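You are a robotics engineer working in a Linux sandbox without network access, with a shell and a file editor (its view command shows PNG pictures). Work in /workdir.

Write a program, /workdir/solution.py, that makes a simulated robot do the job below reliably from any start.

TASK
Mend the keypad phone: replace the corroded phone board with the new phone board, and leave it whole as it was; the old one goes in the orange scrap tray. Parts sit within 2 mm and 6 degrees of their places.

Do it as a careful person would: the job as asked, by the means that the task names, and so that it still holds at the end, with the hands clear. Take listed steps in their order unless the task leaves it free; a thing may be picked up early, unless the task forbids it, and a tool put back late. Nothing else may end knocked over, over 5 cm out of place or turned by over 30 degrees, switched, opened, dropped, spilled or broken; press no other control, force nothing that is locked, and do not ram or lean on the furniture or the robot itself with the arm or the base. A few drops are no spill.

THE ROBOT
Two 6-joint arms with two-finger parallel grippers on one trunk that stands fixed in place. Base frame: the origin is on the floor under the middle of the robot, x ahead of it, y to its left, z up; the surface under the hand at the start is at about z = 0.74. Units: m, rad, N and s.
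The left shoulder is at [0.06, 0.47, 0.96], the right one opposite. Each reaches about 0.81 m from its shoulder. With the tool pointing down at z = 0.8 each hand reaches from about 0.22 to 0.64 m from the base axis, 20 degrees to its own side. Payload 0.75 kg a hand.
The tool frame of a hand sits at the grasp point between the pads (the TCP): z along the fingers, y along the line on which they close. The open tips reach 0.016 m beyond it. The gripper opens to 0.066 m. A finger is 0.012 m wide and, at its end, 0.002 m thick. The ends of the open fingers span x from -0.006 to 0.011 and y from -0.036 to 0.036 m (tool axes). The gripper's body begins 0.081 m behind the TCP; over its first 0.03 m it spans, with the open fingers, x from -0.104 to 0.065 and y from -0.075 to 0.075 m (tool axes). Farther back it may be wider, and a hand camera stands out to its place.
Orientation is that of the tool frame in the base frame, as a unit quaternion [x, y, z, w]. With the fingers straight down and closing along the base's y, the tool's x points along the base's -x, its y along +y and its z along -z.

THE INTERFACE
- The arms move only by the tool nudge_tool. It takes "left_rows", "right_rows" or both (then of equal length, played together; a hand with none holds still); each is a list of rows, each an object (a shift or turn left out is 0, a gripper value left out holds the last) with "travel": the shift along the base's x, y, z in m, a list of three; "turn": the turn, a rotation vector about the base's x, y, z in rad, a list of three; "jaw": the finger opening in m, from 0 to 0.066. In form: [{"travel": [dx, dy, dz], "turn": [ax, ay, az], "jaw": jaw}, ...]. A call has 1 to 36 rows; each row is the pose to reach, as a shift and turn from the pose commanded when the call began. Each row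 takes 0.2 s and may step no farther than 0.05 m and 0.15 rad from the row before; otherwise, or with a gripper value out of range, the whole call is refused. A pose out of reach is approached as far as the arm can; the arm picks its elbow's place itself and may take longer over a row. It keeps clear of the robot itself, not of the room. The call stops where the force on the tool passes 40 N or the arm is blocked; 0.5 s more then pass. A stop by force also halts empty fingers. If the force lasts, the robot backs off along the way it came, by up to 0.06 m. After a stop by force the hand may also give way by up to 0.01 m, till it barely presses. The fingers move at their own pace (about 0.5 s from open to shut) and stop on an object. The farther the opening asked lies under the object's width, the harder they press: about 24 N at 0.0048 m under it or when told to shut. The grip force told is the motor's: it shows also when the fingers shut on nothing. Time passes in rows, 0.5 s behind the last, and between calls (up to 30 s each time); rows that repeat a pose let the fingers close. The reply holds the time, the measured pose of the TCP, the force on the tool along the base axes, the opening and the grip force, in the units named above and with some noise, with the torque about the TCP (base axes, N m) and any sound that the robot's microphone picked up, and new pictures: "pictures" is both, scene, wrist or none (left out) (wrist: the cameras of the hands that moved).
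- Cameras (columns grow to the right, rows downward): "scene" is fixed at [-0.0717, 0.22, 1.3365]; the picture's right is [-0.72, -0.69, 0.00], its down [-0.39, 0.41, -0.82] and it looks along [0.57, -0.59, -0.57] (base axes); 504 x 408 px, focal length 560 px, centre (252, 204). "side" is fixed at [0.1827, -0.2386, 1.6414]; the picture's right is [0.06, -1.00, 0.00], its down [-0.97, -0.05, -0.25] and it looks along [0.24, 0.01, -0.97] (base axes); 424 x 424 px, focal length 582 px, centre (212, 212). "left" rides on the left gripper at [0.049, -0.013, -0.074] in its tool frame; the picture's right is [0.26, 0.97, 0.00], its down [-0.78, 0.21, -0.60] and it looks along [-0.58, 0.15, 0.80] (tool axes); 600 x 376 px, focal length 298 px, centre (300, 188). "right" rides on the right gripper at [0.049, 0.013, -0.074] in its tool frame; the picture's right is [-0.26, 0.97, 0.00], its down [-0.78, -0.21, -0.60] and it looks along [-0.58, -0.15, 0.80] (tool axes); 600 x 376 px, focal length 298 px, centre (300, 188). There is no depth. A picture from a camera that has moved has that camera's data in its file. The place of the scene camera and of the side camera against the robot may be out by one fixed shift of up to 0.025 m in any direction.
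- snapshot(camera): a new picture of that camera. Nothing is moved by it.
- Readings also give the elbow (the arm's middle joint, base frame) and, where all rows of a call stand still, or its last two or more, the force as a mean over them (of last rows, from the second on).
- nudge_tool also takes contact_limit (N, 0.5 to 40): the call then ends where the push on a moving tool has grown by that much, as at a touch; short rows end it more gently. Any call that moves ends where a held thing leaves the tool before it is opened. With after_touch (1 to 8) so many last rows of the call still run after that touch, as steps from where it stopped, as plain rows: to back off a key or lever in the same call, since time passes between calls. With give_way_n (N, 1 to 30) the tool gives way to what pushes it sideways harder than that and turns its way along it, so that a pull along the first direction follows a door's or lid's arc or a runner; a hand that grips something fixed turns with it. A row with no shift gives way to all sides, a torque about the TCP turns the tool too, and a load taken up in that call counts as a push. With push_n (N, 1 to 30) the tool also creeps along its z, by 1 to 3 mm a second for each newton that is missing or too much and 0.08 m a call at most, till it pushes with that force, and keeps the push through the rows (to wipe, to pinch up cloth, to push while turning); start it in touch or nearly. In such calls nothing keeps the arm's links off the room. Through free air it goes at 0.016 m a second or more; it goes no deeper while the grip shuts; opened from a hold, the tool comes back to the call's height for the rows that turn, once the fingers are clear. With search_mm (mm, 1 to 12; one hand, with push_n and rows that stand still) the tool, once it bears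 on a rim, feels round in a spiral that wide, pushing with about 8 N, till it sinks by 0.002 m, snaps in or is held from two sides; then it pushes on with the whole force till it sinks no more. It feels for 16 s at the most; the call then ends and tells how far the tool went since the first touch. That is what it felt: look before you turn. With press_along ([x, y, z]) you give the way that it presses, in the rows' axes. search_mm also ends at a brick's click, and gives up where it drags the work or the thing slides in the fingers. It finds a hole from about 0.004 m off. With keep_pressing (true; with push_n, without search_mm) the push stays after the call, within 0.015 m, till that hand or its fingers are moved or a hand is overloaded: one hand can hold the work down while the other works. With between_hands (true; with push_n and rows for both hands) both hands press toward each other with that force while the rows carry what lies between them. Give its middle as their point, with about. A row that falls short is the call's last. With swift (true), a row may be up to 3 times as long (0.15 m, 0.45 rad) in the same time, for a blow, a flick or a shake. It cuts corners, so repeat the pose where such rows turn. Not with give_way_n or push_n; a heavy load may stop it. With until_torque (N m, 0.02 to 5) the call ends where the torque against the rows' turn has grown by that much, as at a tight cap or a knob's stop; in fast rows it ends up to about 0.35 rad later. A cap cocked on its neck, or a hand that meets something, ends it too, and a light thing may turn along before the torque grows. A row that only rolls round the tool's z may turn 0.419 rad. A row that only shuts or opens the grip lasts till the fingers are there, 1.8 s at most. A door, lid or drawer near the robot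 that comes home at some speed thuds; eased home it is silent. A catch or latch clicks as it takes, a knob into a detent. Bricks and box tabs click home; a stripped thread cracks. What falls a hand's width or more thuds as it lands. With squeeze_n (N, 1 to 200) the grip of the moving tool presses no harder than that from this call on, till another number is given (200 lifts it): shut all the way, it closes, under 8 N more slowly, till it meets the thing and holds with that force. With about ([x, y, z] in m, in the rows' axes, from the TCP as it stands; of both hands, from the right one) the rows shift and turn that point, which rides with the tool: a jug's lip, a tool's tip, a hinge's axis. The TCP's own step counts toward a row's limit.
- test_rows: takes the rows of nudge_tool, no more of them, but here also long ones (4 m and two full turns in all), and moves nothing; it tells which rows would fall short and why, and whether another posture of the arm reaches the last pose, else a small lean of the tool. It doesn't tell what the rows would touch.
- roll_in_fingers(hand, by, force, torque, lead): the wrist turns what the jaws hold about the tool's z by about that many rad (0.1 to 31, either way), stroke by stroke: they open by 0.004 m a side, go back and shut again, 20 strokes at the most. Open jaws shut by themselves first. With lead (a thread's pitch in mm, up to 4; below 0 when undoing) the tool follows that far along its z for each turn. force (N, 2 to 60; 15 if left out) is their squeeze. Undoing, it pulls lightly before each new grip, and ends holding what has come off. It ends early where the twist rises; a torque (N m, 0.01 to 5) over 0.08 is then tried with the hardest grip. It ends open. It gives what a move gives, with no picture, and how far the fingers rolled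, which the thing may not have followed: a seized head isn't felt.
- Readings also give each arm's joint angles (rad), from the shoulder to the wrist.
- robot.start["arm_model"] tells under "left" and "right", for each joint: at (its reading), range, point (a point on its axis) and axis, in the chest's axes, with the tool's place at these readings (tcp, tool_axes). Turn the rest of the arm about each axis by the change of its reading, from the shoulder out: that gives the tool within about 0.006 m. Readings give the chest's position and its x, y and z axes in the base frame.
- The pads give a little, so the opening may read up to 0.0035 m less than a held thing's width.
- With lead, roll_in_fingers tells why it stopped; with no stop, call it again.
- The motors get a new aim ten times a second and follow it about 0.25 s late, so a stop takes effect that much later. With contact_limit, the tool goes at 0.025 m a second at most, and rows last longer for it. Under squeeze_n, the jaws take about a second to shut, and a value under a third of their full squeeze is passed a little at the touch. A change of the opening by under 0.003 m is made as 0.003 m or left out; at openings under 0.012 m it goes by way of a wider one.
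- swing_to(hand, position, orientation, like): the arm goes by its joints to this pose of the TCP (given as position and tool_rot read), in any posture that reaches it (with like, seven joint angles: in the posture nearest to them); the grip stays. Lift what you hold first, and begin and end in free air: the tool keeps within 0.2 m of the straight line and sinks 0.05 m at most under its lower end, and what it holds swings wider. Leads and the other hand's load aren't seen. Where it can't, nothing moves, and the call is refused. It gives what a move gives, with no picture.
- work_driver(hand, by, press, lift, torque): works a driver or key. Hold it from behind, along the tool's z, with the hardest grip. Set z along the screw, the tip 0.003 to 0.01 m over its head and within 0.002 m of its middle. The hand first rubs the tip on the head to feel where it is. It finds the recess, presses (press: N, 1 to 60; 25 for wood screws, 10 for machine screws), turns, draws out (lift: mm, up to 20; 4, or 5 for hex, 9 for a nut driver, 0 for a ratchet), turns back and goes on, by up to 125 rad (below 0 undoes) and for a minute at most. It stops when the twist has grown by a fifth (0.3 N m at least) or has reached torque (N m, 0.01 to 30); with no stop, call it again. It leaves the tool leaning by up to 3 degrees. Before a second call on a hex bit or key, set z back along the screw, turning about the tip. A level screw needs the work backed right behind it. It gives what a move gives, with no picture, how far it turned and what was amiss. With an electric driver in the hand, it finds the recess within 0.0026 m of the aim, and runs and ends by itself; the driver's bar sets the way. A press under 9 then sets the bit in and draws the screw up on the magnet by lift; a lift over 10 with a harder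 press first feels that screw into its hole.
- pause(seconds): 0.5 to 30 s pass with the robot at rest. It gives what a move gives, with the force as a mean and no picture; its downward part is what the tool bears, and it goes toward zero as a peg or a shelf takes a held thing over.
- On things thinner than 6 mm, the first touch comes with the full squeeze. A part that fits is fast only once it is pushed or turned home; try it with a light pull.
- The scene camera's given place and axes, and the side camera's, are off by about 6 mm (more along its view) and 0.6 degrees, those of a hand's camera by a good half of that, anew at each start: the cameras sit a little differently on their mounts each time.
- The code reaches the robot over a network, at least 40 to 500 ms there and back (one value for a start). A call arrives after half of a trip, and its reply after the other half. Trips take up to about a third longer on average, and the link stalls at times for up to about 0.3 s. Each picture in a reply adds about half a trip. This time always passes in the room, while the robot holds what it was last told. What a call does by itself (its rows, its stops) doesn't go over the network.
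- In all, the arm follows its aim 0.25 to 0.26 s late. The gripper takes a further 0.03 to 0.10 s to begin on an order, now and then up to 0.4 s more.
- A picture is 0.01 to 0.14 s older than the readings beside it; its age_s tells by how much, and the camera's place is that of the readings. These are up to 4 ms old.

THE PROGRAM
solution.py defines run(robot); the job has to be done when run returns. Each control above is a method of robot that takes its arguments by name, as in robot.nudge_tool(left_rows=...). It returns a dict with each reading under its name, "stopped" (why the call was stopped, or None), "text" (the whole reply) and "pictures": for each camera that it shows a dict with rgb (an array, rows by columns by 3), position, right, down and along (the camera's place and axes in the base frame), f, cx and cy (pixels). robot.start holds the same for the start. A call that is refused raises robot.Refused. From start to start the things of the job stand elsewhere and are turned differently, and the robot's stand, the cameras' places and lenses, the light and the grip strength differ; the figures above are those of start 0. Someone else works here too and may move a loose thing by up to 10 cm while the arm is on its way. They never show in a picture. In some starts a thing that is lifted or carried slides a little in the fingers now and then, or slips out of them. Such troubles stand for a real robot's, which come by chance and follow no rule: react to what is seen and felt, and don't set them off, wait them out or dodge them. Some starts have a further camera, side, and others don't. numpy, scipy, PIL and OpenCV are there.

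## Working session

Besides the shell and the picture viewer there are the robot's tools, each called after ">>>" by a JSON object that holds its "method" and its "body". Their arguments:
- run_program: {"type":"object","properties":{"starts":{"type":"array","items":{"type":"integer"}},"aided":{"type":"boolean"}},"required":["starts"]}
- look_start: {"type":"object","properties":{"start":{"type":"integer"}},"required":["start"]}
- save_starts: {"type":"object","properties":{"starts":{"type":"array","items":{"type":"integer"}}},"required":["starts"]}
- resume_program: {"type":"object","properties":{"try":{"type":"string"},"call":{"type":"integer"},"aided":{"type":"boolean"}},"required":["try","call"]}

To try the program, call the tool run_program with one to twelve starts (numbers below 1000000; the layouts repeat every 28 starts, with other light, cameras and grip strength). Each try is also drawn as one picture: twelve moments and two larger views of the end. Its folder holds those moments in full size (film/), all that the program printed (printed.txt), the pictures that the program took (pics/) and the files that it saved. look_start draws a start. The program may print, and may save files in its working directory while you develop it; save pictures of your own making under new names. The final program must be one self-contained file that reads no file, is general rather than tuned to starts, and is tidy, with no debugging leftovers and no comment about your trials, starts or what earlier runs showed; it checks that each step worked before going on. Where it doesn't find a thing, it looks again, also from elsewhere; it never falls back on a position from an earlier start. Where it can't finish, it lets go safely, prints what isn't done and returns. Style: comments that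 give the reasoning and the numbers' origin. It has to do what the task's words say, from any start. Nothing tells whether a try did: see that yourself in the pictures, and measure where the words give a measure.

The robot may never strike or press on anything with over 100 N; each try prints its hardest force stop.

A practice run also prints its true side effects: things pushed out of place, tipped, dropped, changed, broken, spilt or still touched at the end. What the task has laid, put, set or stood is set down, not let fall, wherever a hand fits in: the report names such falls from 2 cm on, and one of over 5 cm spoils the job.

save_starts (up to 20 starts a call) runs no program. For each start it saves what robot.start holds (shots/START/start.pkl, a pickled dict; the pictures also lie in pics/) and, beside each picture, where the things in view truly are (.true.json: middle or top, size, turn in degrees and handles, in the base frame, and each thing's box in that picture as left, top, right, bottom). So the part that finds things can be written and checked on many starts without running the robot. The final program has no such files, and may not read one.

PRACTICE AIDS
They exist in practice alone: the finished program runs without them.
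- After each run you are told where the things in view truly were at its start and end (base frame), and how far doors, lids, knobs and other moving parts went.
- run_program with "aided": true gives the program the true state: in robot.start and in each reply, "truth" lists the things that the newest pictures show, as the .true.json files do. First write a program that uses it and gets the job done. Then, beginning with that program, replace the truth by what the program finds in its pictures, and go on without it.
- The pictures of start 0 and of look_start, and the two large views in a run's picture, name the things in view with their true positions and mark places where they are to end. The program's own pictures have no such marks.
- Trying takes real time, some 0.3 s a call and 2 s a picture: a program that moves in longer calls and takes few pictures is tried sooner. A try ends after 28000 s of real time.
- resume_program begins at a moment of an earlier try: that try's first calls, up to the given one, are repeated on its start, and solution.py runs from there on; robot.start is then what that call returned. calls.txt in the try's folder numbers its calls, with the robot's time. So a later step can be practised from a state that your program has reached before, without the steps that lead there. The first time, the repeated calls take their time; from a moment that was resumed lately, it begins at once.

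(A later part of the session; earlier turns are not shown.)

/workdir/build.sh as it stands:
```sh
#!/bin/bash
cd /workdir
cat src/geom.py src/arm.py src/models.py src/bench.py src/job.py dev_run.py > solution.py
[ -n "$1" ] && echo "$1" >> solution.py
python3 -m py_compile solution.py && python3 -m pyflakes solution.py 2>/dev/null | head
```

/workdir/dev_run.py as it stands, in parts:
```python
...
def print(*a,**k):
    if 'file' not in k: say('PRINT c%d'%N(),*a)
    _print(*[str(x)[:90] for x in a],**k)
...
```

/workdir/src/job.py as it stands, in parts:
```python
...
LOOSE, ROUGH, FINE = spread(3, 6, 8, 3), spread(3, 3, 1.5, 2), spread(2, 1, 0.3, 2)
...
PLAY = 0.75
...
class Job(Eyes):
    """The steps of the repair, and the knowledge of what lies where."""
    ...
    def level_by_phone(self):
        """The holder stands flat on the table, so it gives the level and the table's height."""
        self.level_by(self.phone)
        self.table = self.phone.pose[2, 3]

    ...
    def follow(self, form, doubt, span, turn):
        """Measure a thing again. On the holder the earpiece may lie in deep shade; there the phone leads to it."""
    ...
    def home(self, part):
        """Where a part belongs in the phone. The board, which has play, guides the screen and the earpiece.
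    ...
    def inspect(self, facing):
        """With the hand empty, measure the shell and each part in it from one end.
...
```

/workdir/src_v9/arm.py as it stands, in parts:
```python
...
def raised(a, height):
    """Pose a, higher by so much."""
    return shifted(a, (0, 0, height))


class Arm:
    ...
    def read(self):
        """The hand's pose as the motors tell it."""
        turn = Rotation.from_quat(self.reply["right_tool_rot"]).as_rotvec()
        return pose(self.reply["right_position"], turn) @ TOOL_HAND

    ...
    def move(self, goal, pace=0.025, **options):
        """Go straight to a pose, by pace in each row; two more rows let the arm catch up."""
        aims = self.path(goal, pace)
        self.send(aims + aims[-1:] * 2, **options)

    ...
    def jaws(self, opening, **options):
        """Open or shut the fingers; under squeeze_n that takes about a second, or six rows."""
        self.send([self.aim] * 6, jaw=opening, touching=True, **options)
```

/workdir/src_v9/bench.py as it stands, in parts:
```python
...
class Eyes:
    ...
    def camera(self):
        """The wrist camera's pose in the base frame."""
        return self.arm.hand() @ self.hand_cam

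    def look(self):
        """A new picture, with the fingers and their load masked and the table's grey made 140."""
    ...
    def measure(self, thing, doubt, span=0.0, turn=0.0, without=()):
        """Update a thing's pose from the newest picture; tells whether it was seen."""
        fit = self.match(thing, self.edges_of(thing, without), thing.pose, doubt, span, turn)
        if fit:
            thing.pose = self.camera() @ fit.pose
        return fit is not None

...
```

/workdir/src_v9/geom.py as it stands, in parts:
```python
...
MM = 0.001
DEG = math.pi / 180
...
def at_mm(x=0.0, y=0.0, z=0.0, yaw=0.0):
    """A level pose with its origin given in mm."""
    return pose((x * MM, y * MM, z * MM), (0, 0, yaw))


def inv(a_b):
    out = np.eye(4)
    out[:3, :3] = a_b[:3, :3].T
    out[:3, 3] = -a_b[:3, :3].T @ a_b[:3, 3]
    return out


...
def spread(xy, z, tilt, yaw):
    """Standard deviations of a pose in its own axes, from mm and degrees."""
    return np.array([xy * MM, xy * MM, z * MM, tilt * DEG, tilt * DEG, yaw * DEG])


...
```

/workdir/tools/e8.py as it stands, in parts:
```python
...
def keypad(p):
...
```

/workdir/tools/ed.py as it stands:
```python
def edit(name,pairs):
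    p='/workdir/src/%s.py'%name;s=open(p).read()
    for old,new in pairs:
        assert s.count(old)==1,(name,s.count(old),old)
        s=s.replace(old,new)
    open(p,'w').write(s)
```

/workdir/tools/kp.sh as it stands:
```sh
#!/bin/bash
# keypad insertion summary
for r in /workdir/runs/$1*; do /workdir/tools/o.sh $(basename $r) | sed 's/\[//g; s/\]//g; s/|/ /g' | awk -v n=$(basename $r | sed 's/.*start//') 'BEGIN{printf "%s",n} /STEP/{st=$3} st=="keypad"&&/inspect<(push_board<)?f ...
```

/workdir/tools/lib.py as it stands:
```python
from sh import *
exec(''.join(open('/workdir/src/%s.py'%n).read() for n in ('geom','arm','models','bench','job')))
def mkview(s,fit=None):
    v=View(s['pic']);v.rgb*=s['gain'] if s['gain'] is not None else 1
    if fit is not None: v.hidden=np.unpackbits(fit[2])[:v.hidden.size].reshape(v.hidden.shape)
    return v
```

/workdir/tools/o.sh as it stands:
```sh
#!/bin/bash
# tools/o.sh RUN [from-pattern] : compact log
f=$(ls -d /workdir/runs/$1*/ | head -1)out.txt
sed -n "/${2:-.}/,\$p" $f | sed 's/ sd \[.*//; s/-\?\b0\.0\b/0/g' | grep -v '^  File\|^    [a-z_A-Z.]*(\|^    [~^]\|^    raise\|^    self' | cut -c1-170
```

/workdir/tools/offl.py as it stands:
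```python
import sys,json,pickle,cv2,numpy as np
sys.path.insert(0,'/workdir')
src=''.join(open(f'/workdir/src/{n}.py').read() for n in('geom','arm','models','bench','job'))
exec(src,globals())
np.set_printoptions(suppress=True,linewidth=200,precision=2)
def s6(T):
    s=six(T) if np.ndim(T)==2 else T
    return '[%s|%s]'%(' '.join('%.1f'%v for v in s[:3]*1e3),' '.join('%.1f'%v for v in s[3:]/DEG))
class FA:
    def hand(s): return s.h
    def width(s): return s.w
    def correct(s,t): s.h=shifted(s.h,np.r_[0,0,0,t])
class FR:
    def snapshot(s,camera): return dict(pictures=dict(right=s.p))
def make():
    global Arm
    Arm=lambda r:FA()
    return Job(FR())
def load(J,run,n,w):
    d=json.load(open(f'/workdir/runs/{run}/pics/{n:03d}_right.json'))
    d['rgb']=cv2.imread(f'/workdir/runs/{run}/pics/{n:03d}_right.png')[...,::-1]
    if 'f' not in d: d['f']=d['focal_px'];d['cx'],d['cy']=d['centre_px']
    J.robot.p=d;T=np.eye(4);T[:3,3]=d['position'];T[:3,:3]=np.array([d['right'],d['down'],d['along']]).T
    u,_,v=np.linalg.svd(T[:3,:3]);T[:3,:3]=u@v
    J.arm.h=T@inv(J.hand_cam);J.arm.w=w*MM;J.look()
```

```bash
cd /workdir && grep -B14 -A8 "PRINT" runs/069_start172/out.txt | head -40 | cut -c1-170; tools/kp.sh 069
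```

```text
  #56 c326 measure<spot<follow phone 655 0.90  d [-0.1 0.5 0.0|0.1 -0.2 0.0] hand [39.6 -1.0 70.3|0.3 0.0 -0.1] sd [ 0.6s
  #56 c326 measure<inspect<fit phone 250 0.98  d [0.1 0.0 -0.1|0.0 0.2 0.0] hand [39.2 -1.0 70.6|0.3 -0.2 -0.1] sd [ 0.0s
  #56 c326 inspect<fit new board 244 0.89  d [-0.2 0.2 -0.1|0.0 -0.1 0.2] hand [44.0 -1.3 34.0|0.3 -0.1 -0.3] sd [ 0.1s
  #56 c326 inspect<fit screen 162 0.85  d [-0.2 0.2 -0.4|0.2 0.2 0.2] hand [17.8 -1.5 30.4|0.1 -0.3 -0.5] sd [ 0.1s
  SEATED True free -0.22 screen [-0.2 0.2 -0.4|0.2 0.2 0.2]
CHECKPOINT 7 call 327
STEP 7 earpiece
    move c328 travel<overlook<locate [0.0 0.0 119.3|0.0 0.0 0.0] err [0.3 0.5 -0.6|-0.0 -0.0 0.1] b -1.3 w 47.3
    move c329 travel<overlook<locate [0.6 -19.3 0.6|-0.2 0.1 -0.0] err [0.7 -2.0 -1.5|0.0 -0.2 -0.2] b 0.6 w 66.1
    move c331 travel<visit<locate [-149.1 22.8 -98.5|-0.0 0.2 0.7] err [-0.8 3.0 -0.0|0.7 0.0 -0.0] b 0.2 w 66.1
    move c332 travel<visit<locate [0.8 -3.0 -20.0|-0.7 -0.0 0.0] err [1.2 -0.1 -0.0|-0.3 0.1 -0.4] b 0.7 w 66.1
  #58 c333 measure<spot<follow earpiece 48 1.00  d [0.1 0.4 -0.0|0.0 -0.0 -0.0] hand [0.1 -1.0 68.3|0.1 -0.7 -0.4] sd [ 0.1s
    move c334 grip<pick<fit [-0.9 0.6 -59.5|-0.1 0.7 0.3] err [-0.3 -1.0 -0.1|-0.1 0.3 -0.2] b 0.6 w 26.4
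  #59 c335 measure<spot<follow earpiece 0 0.00 BAD d [0.0 0.0 -0.0|0.0 0.0 0.0] hand [-0.3 -1.0 8.6|-0.1 0.4 -0.2] sd [ 0.1s
PRINT c335 the earpiece is not seen under the fingers
    jaws c337 [0.0 0.1 0.1|-0.0 -0.0 0.1] w 26.4 g 0.1 b -0.1
    move c338 travel<recover [0.0 0.0 59.7|0.0 0.0 0.0] err [-1.3 -0.8 -1.0|-0.1 0.6 0.0] b -1.7 w 26.4
    move c339 travel<recover [1.3 0.8 1.0|0.7 -1.6 -0.0] err [1.0 0.5 0.7|0.1 -0.3 0.0] b 0.1 w 26.4
    move c340 travel<visit<inspect [147.3 -0.6 -0.7|-0.1 0.3 -0.2] err [-0.1 -0.2 2.2|-0.1 -0.4 -0.0] b -0.6 w 26.4
  #60 c341 measure<spot<follow phone 481 0.89  d [0.1 0.2 -0.2|0.0 -0.0 -0.1] hand [39.8 -0.3 72.3|-0.1 -0.4 0.1] sd [ 0.6s
  #60 c341 measure<inspect<fit phone 168 0.97  d [-0.0 0.0 -0.1|-0.1 -0.0 -0.0] hand [39.8 -0.5 72.4|-0.1 -0.4 0.1] sd [ 0.0s
  #60 c341 inspect<fit new board 200 0.89  d [-0.2 0.1 0.0|0.0 0.0 0.3] hand [44.5 -0.8 35.9|-0.1 -0.4 -0.2] sd [ 0.1s
  #60 c341 inspect<fit screen 111 0.80  d [-0.2 0.1 -0.2|0.2 0.1 0.1] hand [18.3 -0.8 32.1|-0.3 -0.5 -0.4] sd [ 0.1s
--
    settle 1 calls [-0.9 -1.6 11.6|0.2 0.3 0.1] -> [0.7 0.8 1.0|-0.1 -0.2 -0.0] b 0.8
    sink c550 4.0 [-0.5 -0.2 -4.0|-0.1 0.2 0.0] b 1.1
    deepen c551 [0.0 0.0 -0.1|0.0 0.0 0.0] b 3.8
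    press c552 [0.2 0.1 -0.1|0.1 -0.1 -0.0] b 5.9
    press c553 [0.1 0.1 0.0|0.0 0.0 0.0] b 7.6
    press c554 [0.0 0.1 -0.1|0.0 0.0 0.0] b 9.9
    press c555 [0.1 0.1 -0.1|0.0 0.0 0.0] b 11.5
    press c556 [0.1 0.0 0.0|0.0 0.0 0.0] b 13.3
    press c557 [0.1 -0.3 0.1|0.0 0.0 0.0] b 13.8
   !! 558 snap None
    press c558 [-0.4 -0.4 -1.2|-0.1 0.2 0.0] b 16.6
    move c559 snap_home [0.0 0.0 15.0|0.0 0.0 0.0] err [-1.0 0.3 -2.3|-0.0 -0.0 0.1] b -1.5 w 4.1
    move c561 travel<withdraw [0.0 0.0 71.4|0.0 0.0 0.0] err [-0.6 -0.2 0.1|0.0 0.1 0.1] b -1.8 w 4.1
    move c562 travel<withdraw [0.6 0.2 -0.1|-0.0 -0.1 -0.1] err [-0.1 0.1 0.5|-0.0 -0.0 0.1] b -0.7 w 4.1
PRINT c562 The phone is mended and the old board is in the tray.
PRINT c562 calls 562 pics 104 601s
170 b0.3/1.1 s1.0 s1.1 b0.9/-0.1 T(-0.6 -0.3) ; T T T T < move was stopped in row 5 (right hand):> <he keypad has slipped out of the fingers>
171 b-0.3/-0.1 s0.6 s1.2 b0.3/-0.1 T(-0.9 -0.2) ; T T T T
172 b-0.1/-0.3 s1.1 s0.2 b-0.7/0 T(-1.0 -0.6) ; T T T T <the earpiece is not seen under the finge>
173 b0.1/0 s1.5 s1.7 b1.1/0.1 T(-0.8 -0.6) ; T T T T
174 b0.2/-0.1 s0.6 s0 b0.7/0 T(-0.2 -0.5) ; T T T T
175 b-0.3/-0.2 s0.1 s0.2 b0.3/-0.2 b0.4/-0.2 s1.0 s0 b1.1/-0.1 T(-0.5 -0.4) ; T T T T <a move was stopped in row 7 (right hand)> <the keypad has slipped out of the finger>
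176 b0.5/0 s0.9 s0.2 b1.1/0.1 T(-0.3 -0.1) ; T T T T
177 b0.1/0 s0.3 s1.1 b1.4/0.1 T(-0.8 -0.4) ; T T T T
178 b-0.2/-0.2 s1.4 s0.9 b-2.2/0 T(-1.0 -0.3) F(-1.4 -0.4) T(-0.6 0.1) ; T T T F F F F F F F F F T T T <not in its seat: keypad> <the front cover does not snap home>
179 b-0.2/-0.1 s1.5 s0.4 b1.0/0.1 T(-0.1 -0.3) ; T T F T T
180 b-0.8/-0.1 s0.9 s0.2 b0.7/0 T(-0.7 -0.5) ; T T T T
181 b-0.4/-0.2 s1.7 s2.1 b0.6/0.1 T(-0.9 -0.7) ; T T T T
```

```bash
cd /workdir && cat tools/ov.py; grep -E "^  #(70|71|72|82|83) " runs/069_start178/out.txt | cut -c1-150; grep -A22 "PRINT c335" runs/069_start172/out.txt | tail -12 | cut -c1-150; cd tools && python3 ov.py 069_start178 2 1.2 70 72 82 83
```

```text
"python3 tools/ov.py RUN cols scale idx... : pictures with the fitted models"
from lib import *
S=load(sys.argv[1]);sc=float(sys.argv[3]);ims=[]
for i in sys.argv[4:]:
    s=S[int(i)];v=mkview(s);v.rgb=v.rgb.clip(0,255)
    items=[]
    im=cv2.resize((255*(v.rgb/255)**.8).astype(np.uint8),None,fx=sc,fy=sc,interpolation=cv2.INTER_CUBIC if sc>1 else cv2.INTER_AREA)
    for f in s['fits']:
        v=mkview(s,f);idx,pl,n,fo,c=v.find_edges(f[0].astype(float),f[1],2)
        if len(idx)==0: continue
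        px=v.project(carry(f[1],pl));m=fo-np.sum(n*px,1)
        for p,mm,cc in zip(px,m,c): cv2.circle(im,(int(p[0]*sc),int(p[1]*sc)),1,(0,255,0) if abs(mm)<1 and cc>2.7 else (255,0,255),-1)
    cv2.putText(im,'%s %s'%(i,s['tag']),(3,14),0,.5,(255,255,0));ims.append(im)
save('/workdir/view/a.png',tile(ims,int(sys.argv[2])))
  #70 c394 measure<spot<follow phone 506 0.85  d [-0.7 -1.1 0.4|0.4 0.7 -0.1] hand [-37.3 2.8 69.8|-0.1 -0.9 0.1] sd [ 0.7s
  #70 c394 measure<inspect<fit phone 131 0.88  d [-0.1 0.1 0.6|-0.0 -0.6 0.2] hand [-36.5 2.8 69.6|-0.1 -0.3 -0.1] sd [ 0.0s
  #70 c394 inspect<fit new board 184 0.91  d [-0.2 -0.2 -0.2|0.1 -0.1 -0.2] hand [-31.8 2.8 33.3|-0.2 -0.3 0.2] sd [ 0.1s
  #70 c394 inspect<fit screen 177 0.99  d [-0.6 -0.3 -0.3|0.6 0.0 0.0] hand [-57.5 3.4 29.5|-0.8 -0.3 0.2] sd [ 0.1s
  #70 c394 inspect<fit earpiece 48 1.00  d [-1.1 0.4 -0.0|-0.0 -0.0 0.2] hand [-85.8 2.8 28.0|-0.2 -0.3 -0.0] sd [ 0.0s
  #71 c396 measure<push_board<fit phone 359 0.97  d [-0.1 0.4 -0.2|-0.0 -0.1 -0.0] hand [-9.0 0.3 53.9|-0.0 -0.2 0.1] sd [ 0.0s
  #72 c406 measure<spot<follow phone 640 0.86  d [1.3 -0.3 -0.1|-0.4 0.1 0.0] hand [-41.1 0.1 68.7|0.2 0.2 0.1] sd [ 0.7s
  #72 c406 measure<inspect<push_board phone 188 0.80  d [1.9 -0.1 -0.2|0.6 0.1 -0.1] hand [-43.1 0.8 68.8|-0.4 0.1 0.2] sd [ 0.0s
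  #72 c406 inspect<push_board<fit new board 244 0.92  d [-2.2 0.4 -0.1|0.1 -0.1 -0.0] hand [-36.4 0.4 32.5|-0.5 0.2 0.2] sd [ 0.1s
  #72 c406 inspect<push_board<fit screen 188 0.98  d [-0.7 -0.3 0.0|0.3 0.1 -0.3] hand [-62.0 0.6 28.2|-0.8 0.1 0.5] sd [ 0.1s
  #72 c406 inspect<push_board<fit earpiece 48 1.00  d [-1.0 0.2 -0.0|-0.0 0.0 0.2] hand [-90.6 0.6 27.2|-0.5 0.2 -0.0] sd [ 0.0s
  #82 c452 measure<spot<follow phone 720 0.94  d [-0.0 0.2 -0.5|0.0 0.1 -0.0] hand [-41.2 -0.2 68.7|-0.3 0.3 0.1] sd [ 0.7s
  #82 c452 measure<inspect<fit phone 164 0.79  d [0.9 -0.0 -0.1|0.0 0.5 0.0] hand [-42.6 -0.1 68.4|-0.4 -0.1 0.1] sd [ 0.0s
  #82 c452 inspect<fit new board 30 0.68  d [-2.4 0.5 -0.1|0.0 0.1 -0.1] hand [-35.7 -0.7 31.9|-0.4 -0.2 0.1] sd [ 0.1s
  #82 c452 inspect<fit screen 191 1.00  d [-1.7 -0.3 0.3|0.4 -0.4 -0.2] hand [-60.1 -0.4 28.0|-0.8 0.2 0.3] sd [ 0.1s
  #82 c452 inspect<fit earpiece 48 1.00  d [-1.4 0.1 -0.0|0.0 -0.0 -0.1] hand [-89.5 -1.0 26.6|-0.4 -0.2 0.3] sd [ 0.0s
  #82 c452 inspect<fit keypad 293 0.99  d [-2.0 -0.2 0.0|0.8 -0.5 0.0] hand [-8.2 0.4 25.6|-1.2 0.3 0.1] sd [ 0.1s
  #83 c457 measure<spot<follow phone 722 0.94  d [-0.0 0.2 0.3|0.0 -0.1 0.0] hand [-41.1 -0.4 69.4|0.3 0.1 0.1] sd [ 0.5s
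  #83 c457 measure<inspect<fit phone 161 0.77  d [0.5 -0.0 0.0|-0.1 0.1 -0.0] hand [-41.7 -0.5 69.3|0.4 0.0 0.1] sd [ 0.0s
  #83 c457 inspect<fit new board 30 0.68  d [-3.2 0.6 0.0|0.0 -0.0 -0.2] hand [-34.0 -1.2 32.8|0.3 0.0 0.3] sd [ 0.1s
  #83 c457 inspect<fit screen 191 1.00  d [-1.5 -0.4 0.2|0.4 -0.4 -0.1] hand [-58.6 -0.6 28.9|-0.1 0.4 0.4] sd [ 0.1s
  #83 c457 inspect<fit earpiece 48 1.00  d [-1.3 0.1 -0.0|0.0 -0.0 -0.1] hand [-87.9 -1.4 27.5|0.3 0.0 0.4] sd [ 0.0s
  #83 c457 inspect<fit keypad 294 0.99  d [-0.6 -0.1 -0.0|0.1 -0.1 0.0] hand [-6.7 0.2 26.5|-0.6 0.6 0.0] sd [ 0.1s
  #61 c343 measure<spot<follow earpiece 0 0.00 BAD d [0.0 -0.0 -0.0|-0.0 -0.0 0.0] hand [1.0 1.3 67.6|0.8 -0.7 0.3] sd [ 0.1s
    move c344 travel<overlook<seek_by_change [0.0 0.0 120.5|0.0 0.0 0.0] err [-1.0 0.1 0.7|-0.1 0.0 -0.0] b -1.6 w 26.4
    move c345 travel<overlook<seek_by_change [147.5 -22.9 -0.7|-0.3 -0.1 -0.9] err [0.5 -4.0 0.1|-0.4 -0.3 -0.0] b -0.5 w 66.1
    settle 1 calls [-0.2 -1.8 1.4|-0.5 -0.1 0.1] -> [-0.9 0.0 1.0|0.0 -0.0 0.0] b -0.8
    move c348 travel<seek_by_change<seek [-178.2 -7.4 -89.7|-0.1 0.2 0.5] err [-1.8 1.3 -1.8|0.3 0.5 0.1] b -0.0 w 66.1
    move c349 travel<seek_by_change<seek [1.8 -1.3 -18.2|-0.3 -0.5 -0.1] err [-0.9 -0.1 0.3|0.1 -0.1 0.1] b 1.0 w 66.1
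  #63 c350 seek_by_change<seek<visit earpiece 48 1.00  d [-1.0 -2.2 -0.3|0.0 -0.0 0.1] hand [20.7 1.8 77.7|0.1 -0.1 -0.0] sd [ 0.1s
  #63 c350 seek_by_change<seek<visit earpiece 48 1.00  d [-9.2 -2.3 -6.4|-0.0 -0.0 -0.0] hand [18.2 2.2 71.8|0.1 -0.1 0.1] sd [ 0.1s
  #63 c350 seek_by_change<seek<visit earpiece 29 0.60 BAD d [-16.2 -4.0 -5.0|0.0 -0.0 0.3] hand [1.5 4.5 43.3|0.1 -0.1 -0.2] sd [ 0.1s
  #63 c350 measure<spot<land phone 0 0.00 BAD d [0.0 -0.0 -0.0|-0.0 0.0 -0.0] hand [-139.3 -30.7 80.3|0.1 -0.1 0.4] sd [ 0.1s
  #63 c350 measure<spot<land phone 0 0.00 BAD d [0.0 -0.0 -0.0|-0.0 0.0 -0.0] hand [-139.3 -30.7 80.3|0.1 -0.1 0.4] sd [ 0.0s
  HOLD earpiece 0 [] first 30.2 best 49.0 [-159.9 -32.7 2.8|0.0 -0.0 0.4] yaw 180 lean 0
```

View /workdir/view/a.png

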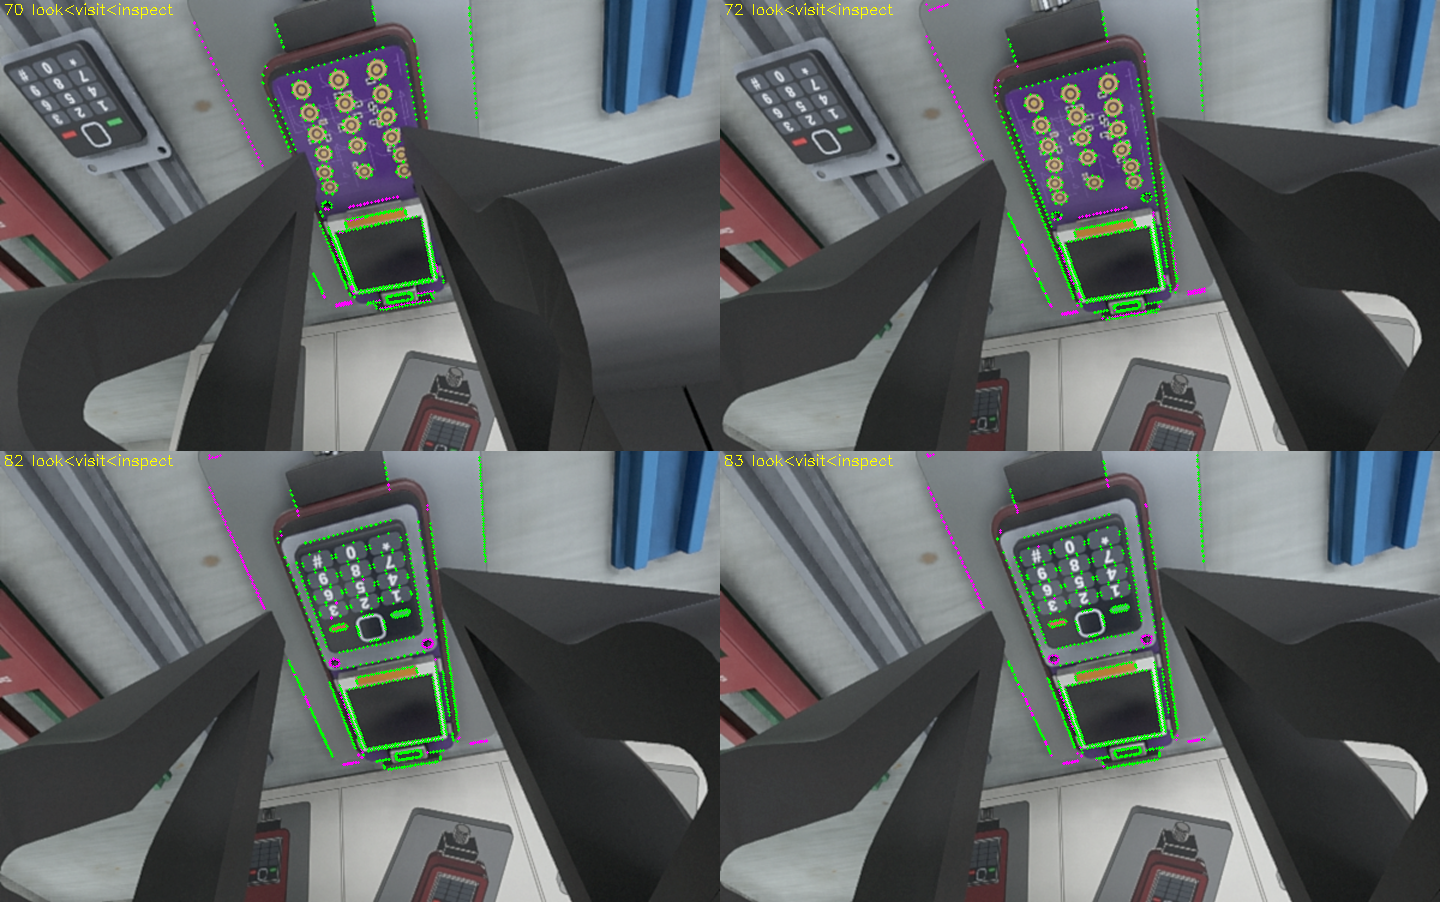

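```bash
cd /workdir && cat > tools/t4.py <<'E'
exec(open('offl.py').read())
import glob
def put(J,s):
    J.hand_cam=s['hand_cam'];J.arm.h=s['hand'].copy();J.arm.w=s['w'];J.robot.p=s['pic'];J.gain=s['gain']
def visit(s,th,st):
    s.look();assert s.follow(th,ROUGH,15*MM,8*DEG)
Job.visit=visit
def offs(J): return ' '.join('%s %4.1f'%(p.name[:2],(J.phone.load[p]@inv(p.seat))[0,3]*1e3) for p in J.phone.load)
for f in sorted(glob.glob('/workdir/runs/06[79]_*/shots.pkl')):
    S=pickle.load(open(f,'rb'));ip=[k for k,s in enumerate(S) if 'push_board' in s['tag']][0]
    ik=[k for k,s in enumerate(S) if k>ip+1 and s['tag'].endswith('inspect') and len(s['fits'])>=6][:1]
    out=f.split('/')[-2][-3:]
    for mode in (0,1):
        J=make();ph=J.phone;parts=[J.new,J.screen,J.earpiece];J.fitted=list(parts)
        s=S[ip-1];put(J,s);fs=s['fits'][-4:];ph.pose=J.camera()@fs[0][1];ph.load={p:inv(fs[0][1])@x[1] for p,x in zip(parts,fs[1:])}
        if mode==0: out+=' before %4.1f'%((ph.load[J.new]@inv(J.new.seat))[0,3]*1e3)
        if mode:
            sh=at_mm(PLAY-(ph.load[J.new]@inv(J.new.seat))[0,3]/MM);ph.load={p:sh@v for p,v in ph.load.items()}
        put(J,S[ip+1])
        try:
            J.inspect(0);out+=' | %4.1f'%((ph.load[J.new]@inv(J.new.seat))[0,3]*1e3)
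            for k in ik:
                s=S[k];put(J,s);ph.pose=J.camera()@s['fits'][0][1];ph.load[J.keypad]=J.home(J.keypad)@at_mm(-.5);J.fitted.append(J.keypad);J.inspect(0);out+=' > '+offs(J)
        except Mishap as m: out+=' MISHAP '+offs(J)
    print(out,flush=True)
E
cd tools && time python3 t4.py
```

```text
146 before -0.0 | -0.1 > ne  0.4 sc -0.6 ea -0.9 ke -1.4 |  0.1 > ne  0.5 sc -0.5 ea -0.8 ke -1.4
147 before  0.6 |  1.0 > ne  1.0 sc  0.9 ea  0.7 ke -0.5 |  1.0 > ne  1.0 sc  0.9 ea  0.7 ke -0.5
148 before  0.1 |  0.6 > ne  0.7 sc  0.1 ea -0.1 ke -0.7 |  1.1 > ne  0.7 sc  0.1 ea -0.0 ke -0.7
149 before -0.6 | -0.2 > ne  0.5 sc  0.3 ea -0.4 ke -0.7 |  0.4 > ne  0.5 sc  0.3 ea -0.4 ke -0.7
150 before  0.1 |  1.2 > ne  0.7 sc  0.3 ea  0.3 ke -0.7 |  1.2 > ne  0.7 sc  0.3 ea  0.3 ke -0.7
151 before  0.2 |  0.9 > ne  0.7 sc  0.7 ea -0.1 ke -0.5 |  0.9 > ne  0.7 sc  0.7 ea -0.1 ke -0.5
152 before  0.5 |  0.6 > ne  0.6 sc  0.2 ea -0.3 ke -0.8 |  0.6 > ne  0.6 sc  0.2 ea -0.3 ke -0.8
153 before  0.1 |  1.2 > ne  1.3 sc  0.8 ea  0.7 ke -0.4 |  1.3 > ne  1.3 sc  0.8 ea  0.7 ke -0.4
154 before -0.1 |  1.1 > ne  0.6 sc  0.6 ea  0.3 ke -0.7 |  1.1 > ne  0.6 sc  0.6 ea  0.3 ke -0.7
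155 before  0.6 |  0.9 > ne  0.5 sc  0.2 ea  1.2 ke -0.5 |  0.9 > ne  0.5 sc  0.2 ea  1.2 ke -0.5
156 before -0.3 |  0.8 > ne  0.8 sc  0.2 ea -0.3 ke -1.1 |  0.9 > ne  0.9 sc  0.2 ea -0.3 ke -1.1
157 before  0.0 |  0.9 > ne  0.9 sc  0.2 ea  0.0 ke -0.8 |  1.0 > ne  1.0 sc  0.2 ea -0.0 ke -0.8
170 before  0.4 |  0.9 > ne  0.4 sc  0.5 ea -0.3 ke -0.8 |  0.9 > ne  0.4 sc  0.5 ea -0.3 ke -0.8
171 before -0.3 |  0.4 > ne  0.4 sc  0.4 ea -0.5 ke -0.5 |  0.9 > ne  0.6 sc  0.6 ea -0.4 ke -0.3
172 before -0.1 | -0.5 > ne -0.5 sc  0.1 ea -0.8 ke -0.9 |  0.9 > ne  0.9 sc  0.8 ea -0.0 ke -0.2
173 before  0.0 |  1.1 > ne  1.1 sc  0.4 ea -0.0 ke -0.9 |  1.1 > ne  1.1 sc  0.4 ea -0.0 ke -0.9
174 before  0.1 |  0.7 > ne  0.8 sc  0.0 ea -0.2 ke -0.7 |  1.2 > ne  0.8 sc  0.0 ea -0.1 ke -0.7
175 before -0.2 |  0.3 > ne  0.3 sc  0.6 ea  0.3 ke -0.6 |  1.2 > ne  0.8 sc  0.6 ea  0.4 ke -0.6
176 before  0.4 |  1.0 > ne  1.0 sc  0.1 ea  0.4 ke -0.1 |  1.0 > ne  1.0 sc  0.1 ea  0.4 ke -0.1
177 before  0.0 |  1.3 > ne  1.3 sc  0.3 ea  0.1 ke -0.7 |  1.4 > ne  1.4 sc  0.3 ea  0.1 ke -0.7
178 before -0.2 | -2.1 > ne -2.4 sc -3.7 ea -3.9 ke -4.7 | -1.8 > ne -2.4 sc -3.7 ea -3.8 ke -4.6
179 before -0.1 |  0.9 > ne  0.5 sc  0.6 ea  0.2 ke -0.5 |  1.0 > ne  0.5 sc  0.6 ea  0.2 ke -0.5
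180 before -0.7 |  0.7 > ne  0.7 sc  0.3 ea -0.0 ke -0.8 |  0.8 > ne  0.8 sc  0.3 ea  0.1 ke -0.8
181 before -0.4 |  0.7 > ne  0.7 sc  0.6 ea -0.1 ke -0.8 |  0.7 > ne  0.7 sc  0.5 ea -0.1 ke -0.8
real	2m26.412s
user	1m58.142s
sys	0m1.564s
```

```bash
cd /workdir/tools && python3 - <<'E'
from ed import edit
edit('job',[("""        self.measure(phone, spread(1, 1, 1, 1), without=phone.load)
        self.level_by_phone()
        astray = []
""","""        doubt = spread(1, 1, 1, 1)
        if len(phone.load) > 1:
            doubt[0] = 0.02 * MM  # few of the shell's edges run across, so its x stays as the parts in it tell
        self.measure(phone, doubt, without=phone.load)
        self.level_by_phone()
        astray = []
"""),
("""        arm.move(raised(arm.hand(), 12 * MM), pace=0.003)
        arm.jaws(self.keypad.opening)
""","""        pushed = at_mm(PLAY - (phone.load[self.new] @ inv(self.new.seat))[0, 3] / MM)
        phone.load = {part: pushed @ spot for part, spot in phone.load.items()}
        arm.move(raised(arm.hand(), 12 * MM), pace=0.003)
        arm.jaws(self.keypad.opening)
""")])
E
sed -i 's/for mode in (0,1)/for mode in (1,)/' t4.py && time python3 t4.py
```

```text
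146 |  0.5 > ne  0.5 sc  0.0 ea -0.6 ke -0.8
147 |  0.7 > ne  0.7 sc  0.8 ea  0.6 ke -0.5
148 |  0.7 > ne  0.8 sc  0.2 ea -0.0 ke -0.6
149 |  0.3 > ne  0.3 sc  0.2 ea -0.5 ke -0.7
150 |  0.5 > ne  0.7 sc  0.3 ea  0.3 ke -0.7
151 |  0.6 > ne  0.5 sc  0.5 ea -0.3 ke -0.7
152 |  0.6 > ne  0.6 sc  0.3 ea -0.3 ke -0.7
153 |  0.4 > ne  0.7 sc  0.4 ea  0.3 ke -0.8
154 |  1.0 > ne  0.6 sc  0.7 ea  0.4 ke -0.6
155 |  0.6 > ne  0.5 sc  0.2 ea  1.2 ke -0.5
156 |  0.9 > ne  0.5 sc  0.6 ea  0.1 ke -0.5
157 |  0.8 > ne  0.8 sc  0.4 ea -0.1 ke -0.6
170 |  0.2 > ne  0.4 sc  0.4 ea -0.3 ke -0.8
171 |  0.5 > ne -0.1 sc  0.1 ea -0.8 ke -0.9
172 |  0.8 > ne  0.8 sc  0.6 ea -0.2 ke -0.5
173 |  0.8 > ne  0.8 sc  0.7 ea  0.1 ke -0.6
174 |  0.5 > ne  0.8 sc  0.0 ea -0.1 ke -0.7
175 |  1.1 > ne  1.0 sc  0.8 ea  0.5 ke -0.4
176 |  0.9 > ne  1.0 sc -0.1 ea  0.5 ke -0.3
177 |  0.7 > ne  0.7 sc  0.2 ea -0.5 ke -0.6
178 |  0.5 > ne  0.5 sc  0.2 ea -0.3 ke -0.7
179 |  0.9 > ne  0.4 sc  0.6 ea  0.1 ke -0.5
180 |  0.7 > ne  0.7 sc  0.4 ea  0.0 ke -0.6
181 |  0.6 > ne  0.6 sc  0.7 ea -0.0 ke -0.6
real	1m5.438s
user	0m58.235s
sys	0m1.540s
```

```bash
cd /workdir && awk '/does not snap/,0' runs/069_start178/out.txt | grep -E "STEP|OFF|SEATED|PRINT|inspect<|!!" | cut -c1-130 | head -50; ./build.sh
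```

```text
PRINT c639 the front cover does not snap home
STEP 11 front cover
STEP 12 earpiece
  #126 c686 measure<inspect<fit phone 240 0.97  d [-4.0 -0.1 0.3|0.2 -0.3 -0.2] hand [43.2 1.6 71.6|0.3 -0.3 0.7] sd [ 0.0s
  #126 c686 inspect<fit new board 43 0.72  d [-0.7 0.4 0.1|0.0 -0.0 0.0] hand [48.5 1.2 35.0|0.3 -0.3 0.7] sd [ 0.1s
  #126 c686 inspect<fit screen 169 0.88  d [0.0 -0.2 -0.5|0.1 -0.1 -0.1] hand [22.2 1.5 31.3|0.2 -0.2 0.8] sd [ 0.1s
  SEATED True free -0.39 screen [0.0 -0.2 -0.5|0.1 -0.1 -0.1]
  #126 c686 inspect<fit earpiece 48 1.00  d [4.2 0.4 -0.0|-0.0 -0.0 1.1] hand [-6.9 1.0 29.8|0.3 -0.3 0.0] sd [ 0.1s
  #126 c686 inspect<fit keypad 257 0.87  d [0.7 0.1 -0.1|-0.2 0.7 0.3] hand [72.6 1.0 29.8|0.5 -1.1 0.4] sd [ 0.1s
  SEATED True free 0.31 keypad [0.7 0.1 -0.1|-0.2 0.7 0.3]
  OFF c708 earpiece [-0.2 -0.7 7.0|0.1 0.2 -0.7] b 0.8
  OFF c714 earpiece [0.5 0.3 4.0|0.1 -0.1 0.2] b 0.4
  OFF c720 earpiece [-1.0 0.6 -2.1|-0.2 0.4 0.8] b 5.1
  SEATED True held -1.99 earpiece [-1.0 0.6 -2.1|-0.2 0.4 0.8]
  #137 c726 measure<inspect<fit phone 97 0.92  d [0.1 0.3 -0.3|0.2 -0.6 -0.5] hand [39.5 -2.3 67.9|0.0 0.4 0.8] sd [ 0.0s
  #137 c726 inspect<fit new board 19 0.76 BAD d [-0.7 -0.3 0.0|-0.0 -0.0 1.5] hand [44.7 -3.2 31.3|0.1 0.4 -0.7] sd [ 0.1s
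  #137 c726 inspect<fit screen 99 0.82  d [0.3 -0.1 -0.2|-0.1 0.2 0.7] hand [18.1 -3.0 27.4|0.1 0.2 0.1] sd [ 0.1s
  SEATED True free -0.13 screen [0.3 -0.1 -0.2|-0.1 0.2 0.7]
  #137 c726 inspect<fit keypad 249 0.90  d [0.8 -0.3 0.4|-0.2 1.5 1.1] hand [68.4 -3.5 26.4|0.3 -1.1 -0.3] sd [ 0.1s
  SEATED True free 1.09 keypad [0.8 -0.3 0.4|-0.2 1.5 1.1]
  #137 c726 inspect<fit earpiece 48 1.00  d [0.1 0.7 0.0|0.0 -0.0 1.0] hand [-10.6 -3.3 26.0|0.0 0.4 -0.2] sd [ 0.1s
  SEATED True free 0.00 earpiece [0.1 0.7 0.0|0.0 -0.0 1.0]
STEP 13 front cover
  #138 c732 measure<inspect<fit phone 113 0.90  d [-0.3 0.0 -0.1|0.1 0.3 0.0] hand [-40.6 1.4 66.7|-0.4 -0.1 -0.2] sd [ 0.0s
  #138 c732 inspect<fit new board 12 0.44 BAD d [0.6 0.6 0.0|0.0 -0.0 0.3] hand [-36.7 1.1 30.2|-0.4 -0.1 -0.5] sd [ 0.1s
  #138 c732 inspect<fit screen 165 1.00  d [0.7 -0.1 -0.1|0.5 -0.0 0.4] hand [-62.3 1.7 26.1|-0.9 -0.0 -0.6] sd [ 0.1s
  SEATED True free 0.04 screen [0.7 -0.1 -0.1|0.5 -0.0 0.4]
  #138 c732 inspect<fit keypad 223 0.96  d [1.2 -0.2 -0.1|0.7 0.1 0.8] hand [-11.4 2.1 23.9|-1.1 -0.2 -1.1] sd [ 0.1s
  SEATED True free 0.20 keypad [1.2 -0.2 -0.1|0.7 0.1 0.8]
  #138 c732 inspect<fit earpiece 48 1.00  d [-0.1 0.7 -0.0|-0.0 0.0 0.4] hand [-90.5 0.9 24.8|-0.4 -0.0 -0.6] sd [ 0.0s
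  SEATED True free 0.00 earpiece [-0.1 0.7 -0.0|-0.0 0.0 0.4]
  OFF c774 front cover [0.4 -0.3 8.1|-0.2 -0.1 -0.1] b 0.8
  OFF c788 front cover [0.7 0.0 4.8|-0.0 -0.2 -0.0] b 0.2
  OFF c791 front cover [-0.1 -0.2 0.7|-0.1 0.3 -0.0] b 4.0
  SEATED True held 1.00 front cover [-0.1 -0.2 0.7|-0.1 0.3 -0.0]
  #148 c797 measure<inspect<fit phone 111 0.74  d [-0.8 -0.0 0.4|-0.6 0.0 0.2] hand [-40.9 -0.3 69.2|0.1 0.8 -0.5] sd [ 0.0s
  #148 c797 inspect<fit front cover 219 1.00  d [0.7 -0.6 0.2|0.5 0.2 -0.2] hand [-41.7 0.4 29.4|-0.4 0.6 -0.2] sd [ 0.1s
  SEATED True free 0.60 front cover [0.7 -0.6 0.2|0.5 0.2 -0.2]
STEP 14 front cover
   !! 811 snap None
PRINT c815 The phone is mended and the old board is in the tray.
PRINT c815 calls 815 pics 150 792s
```

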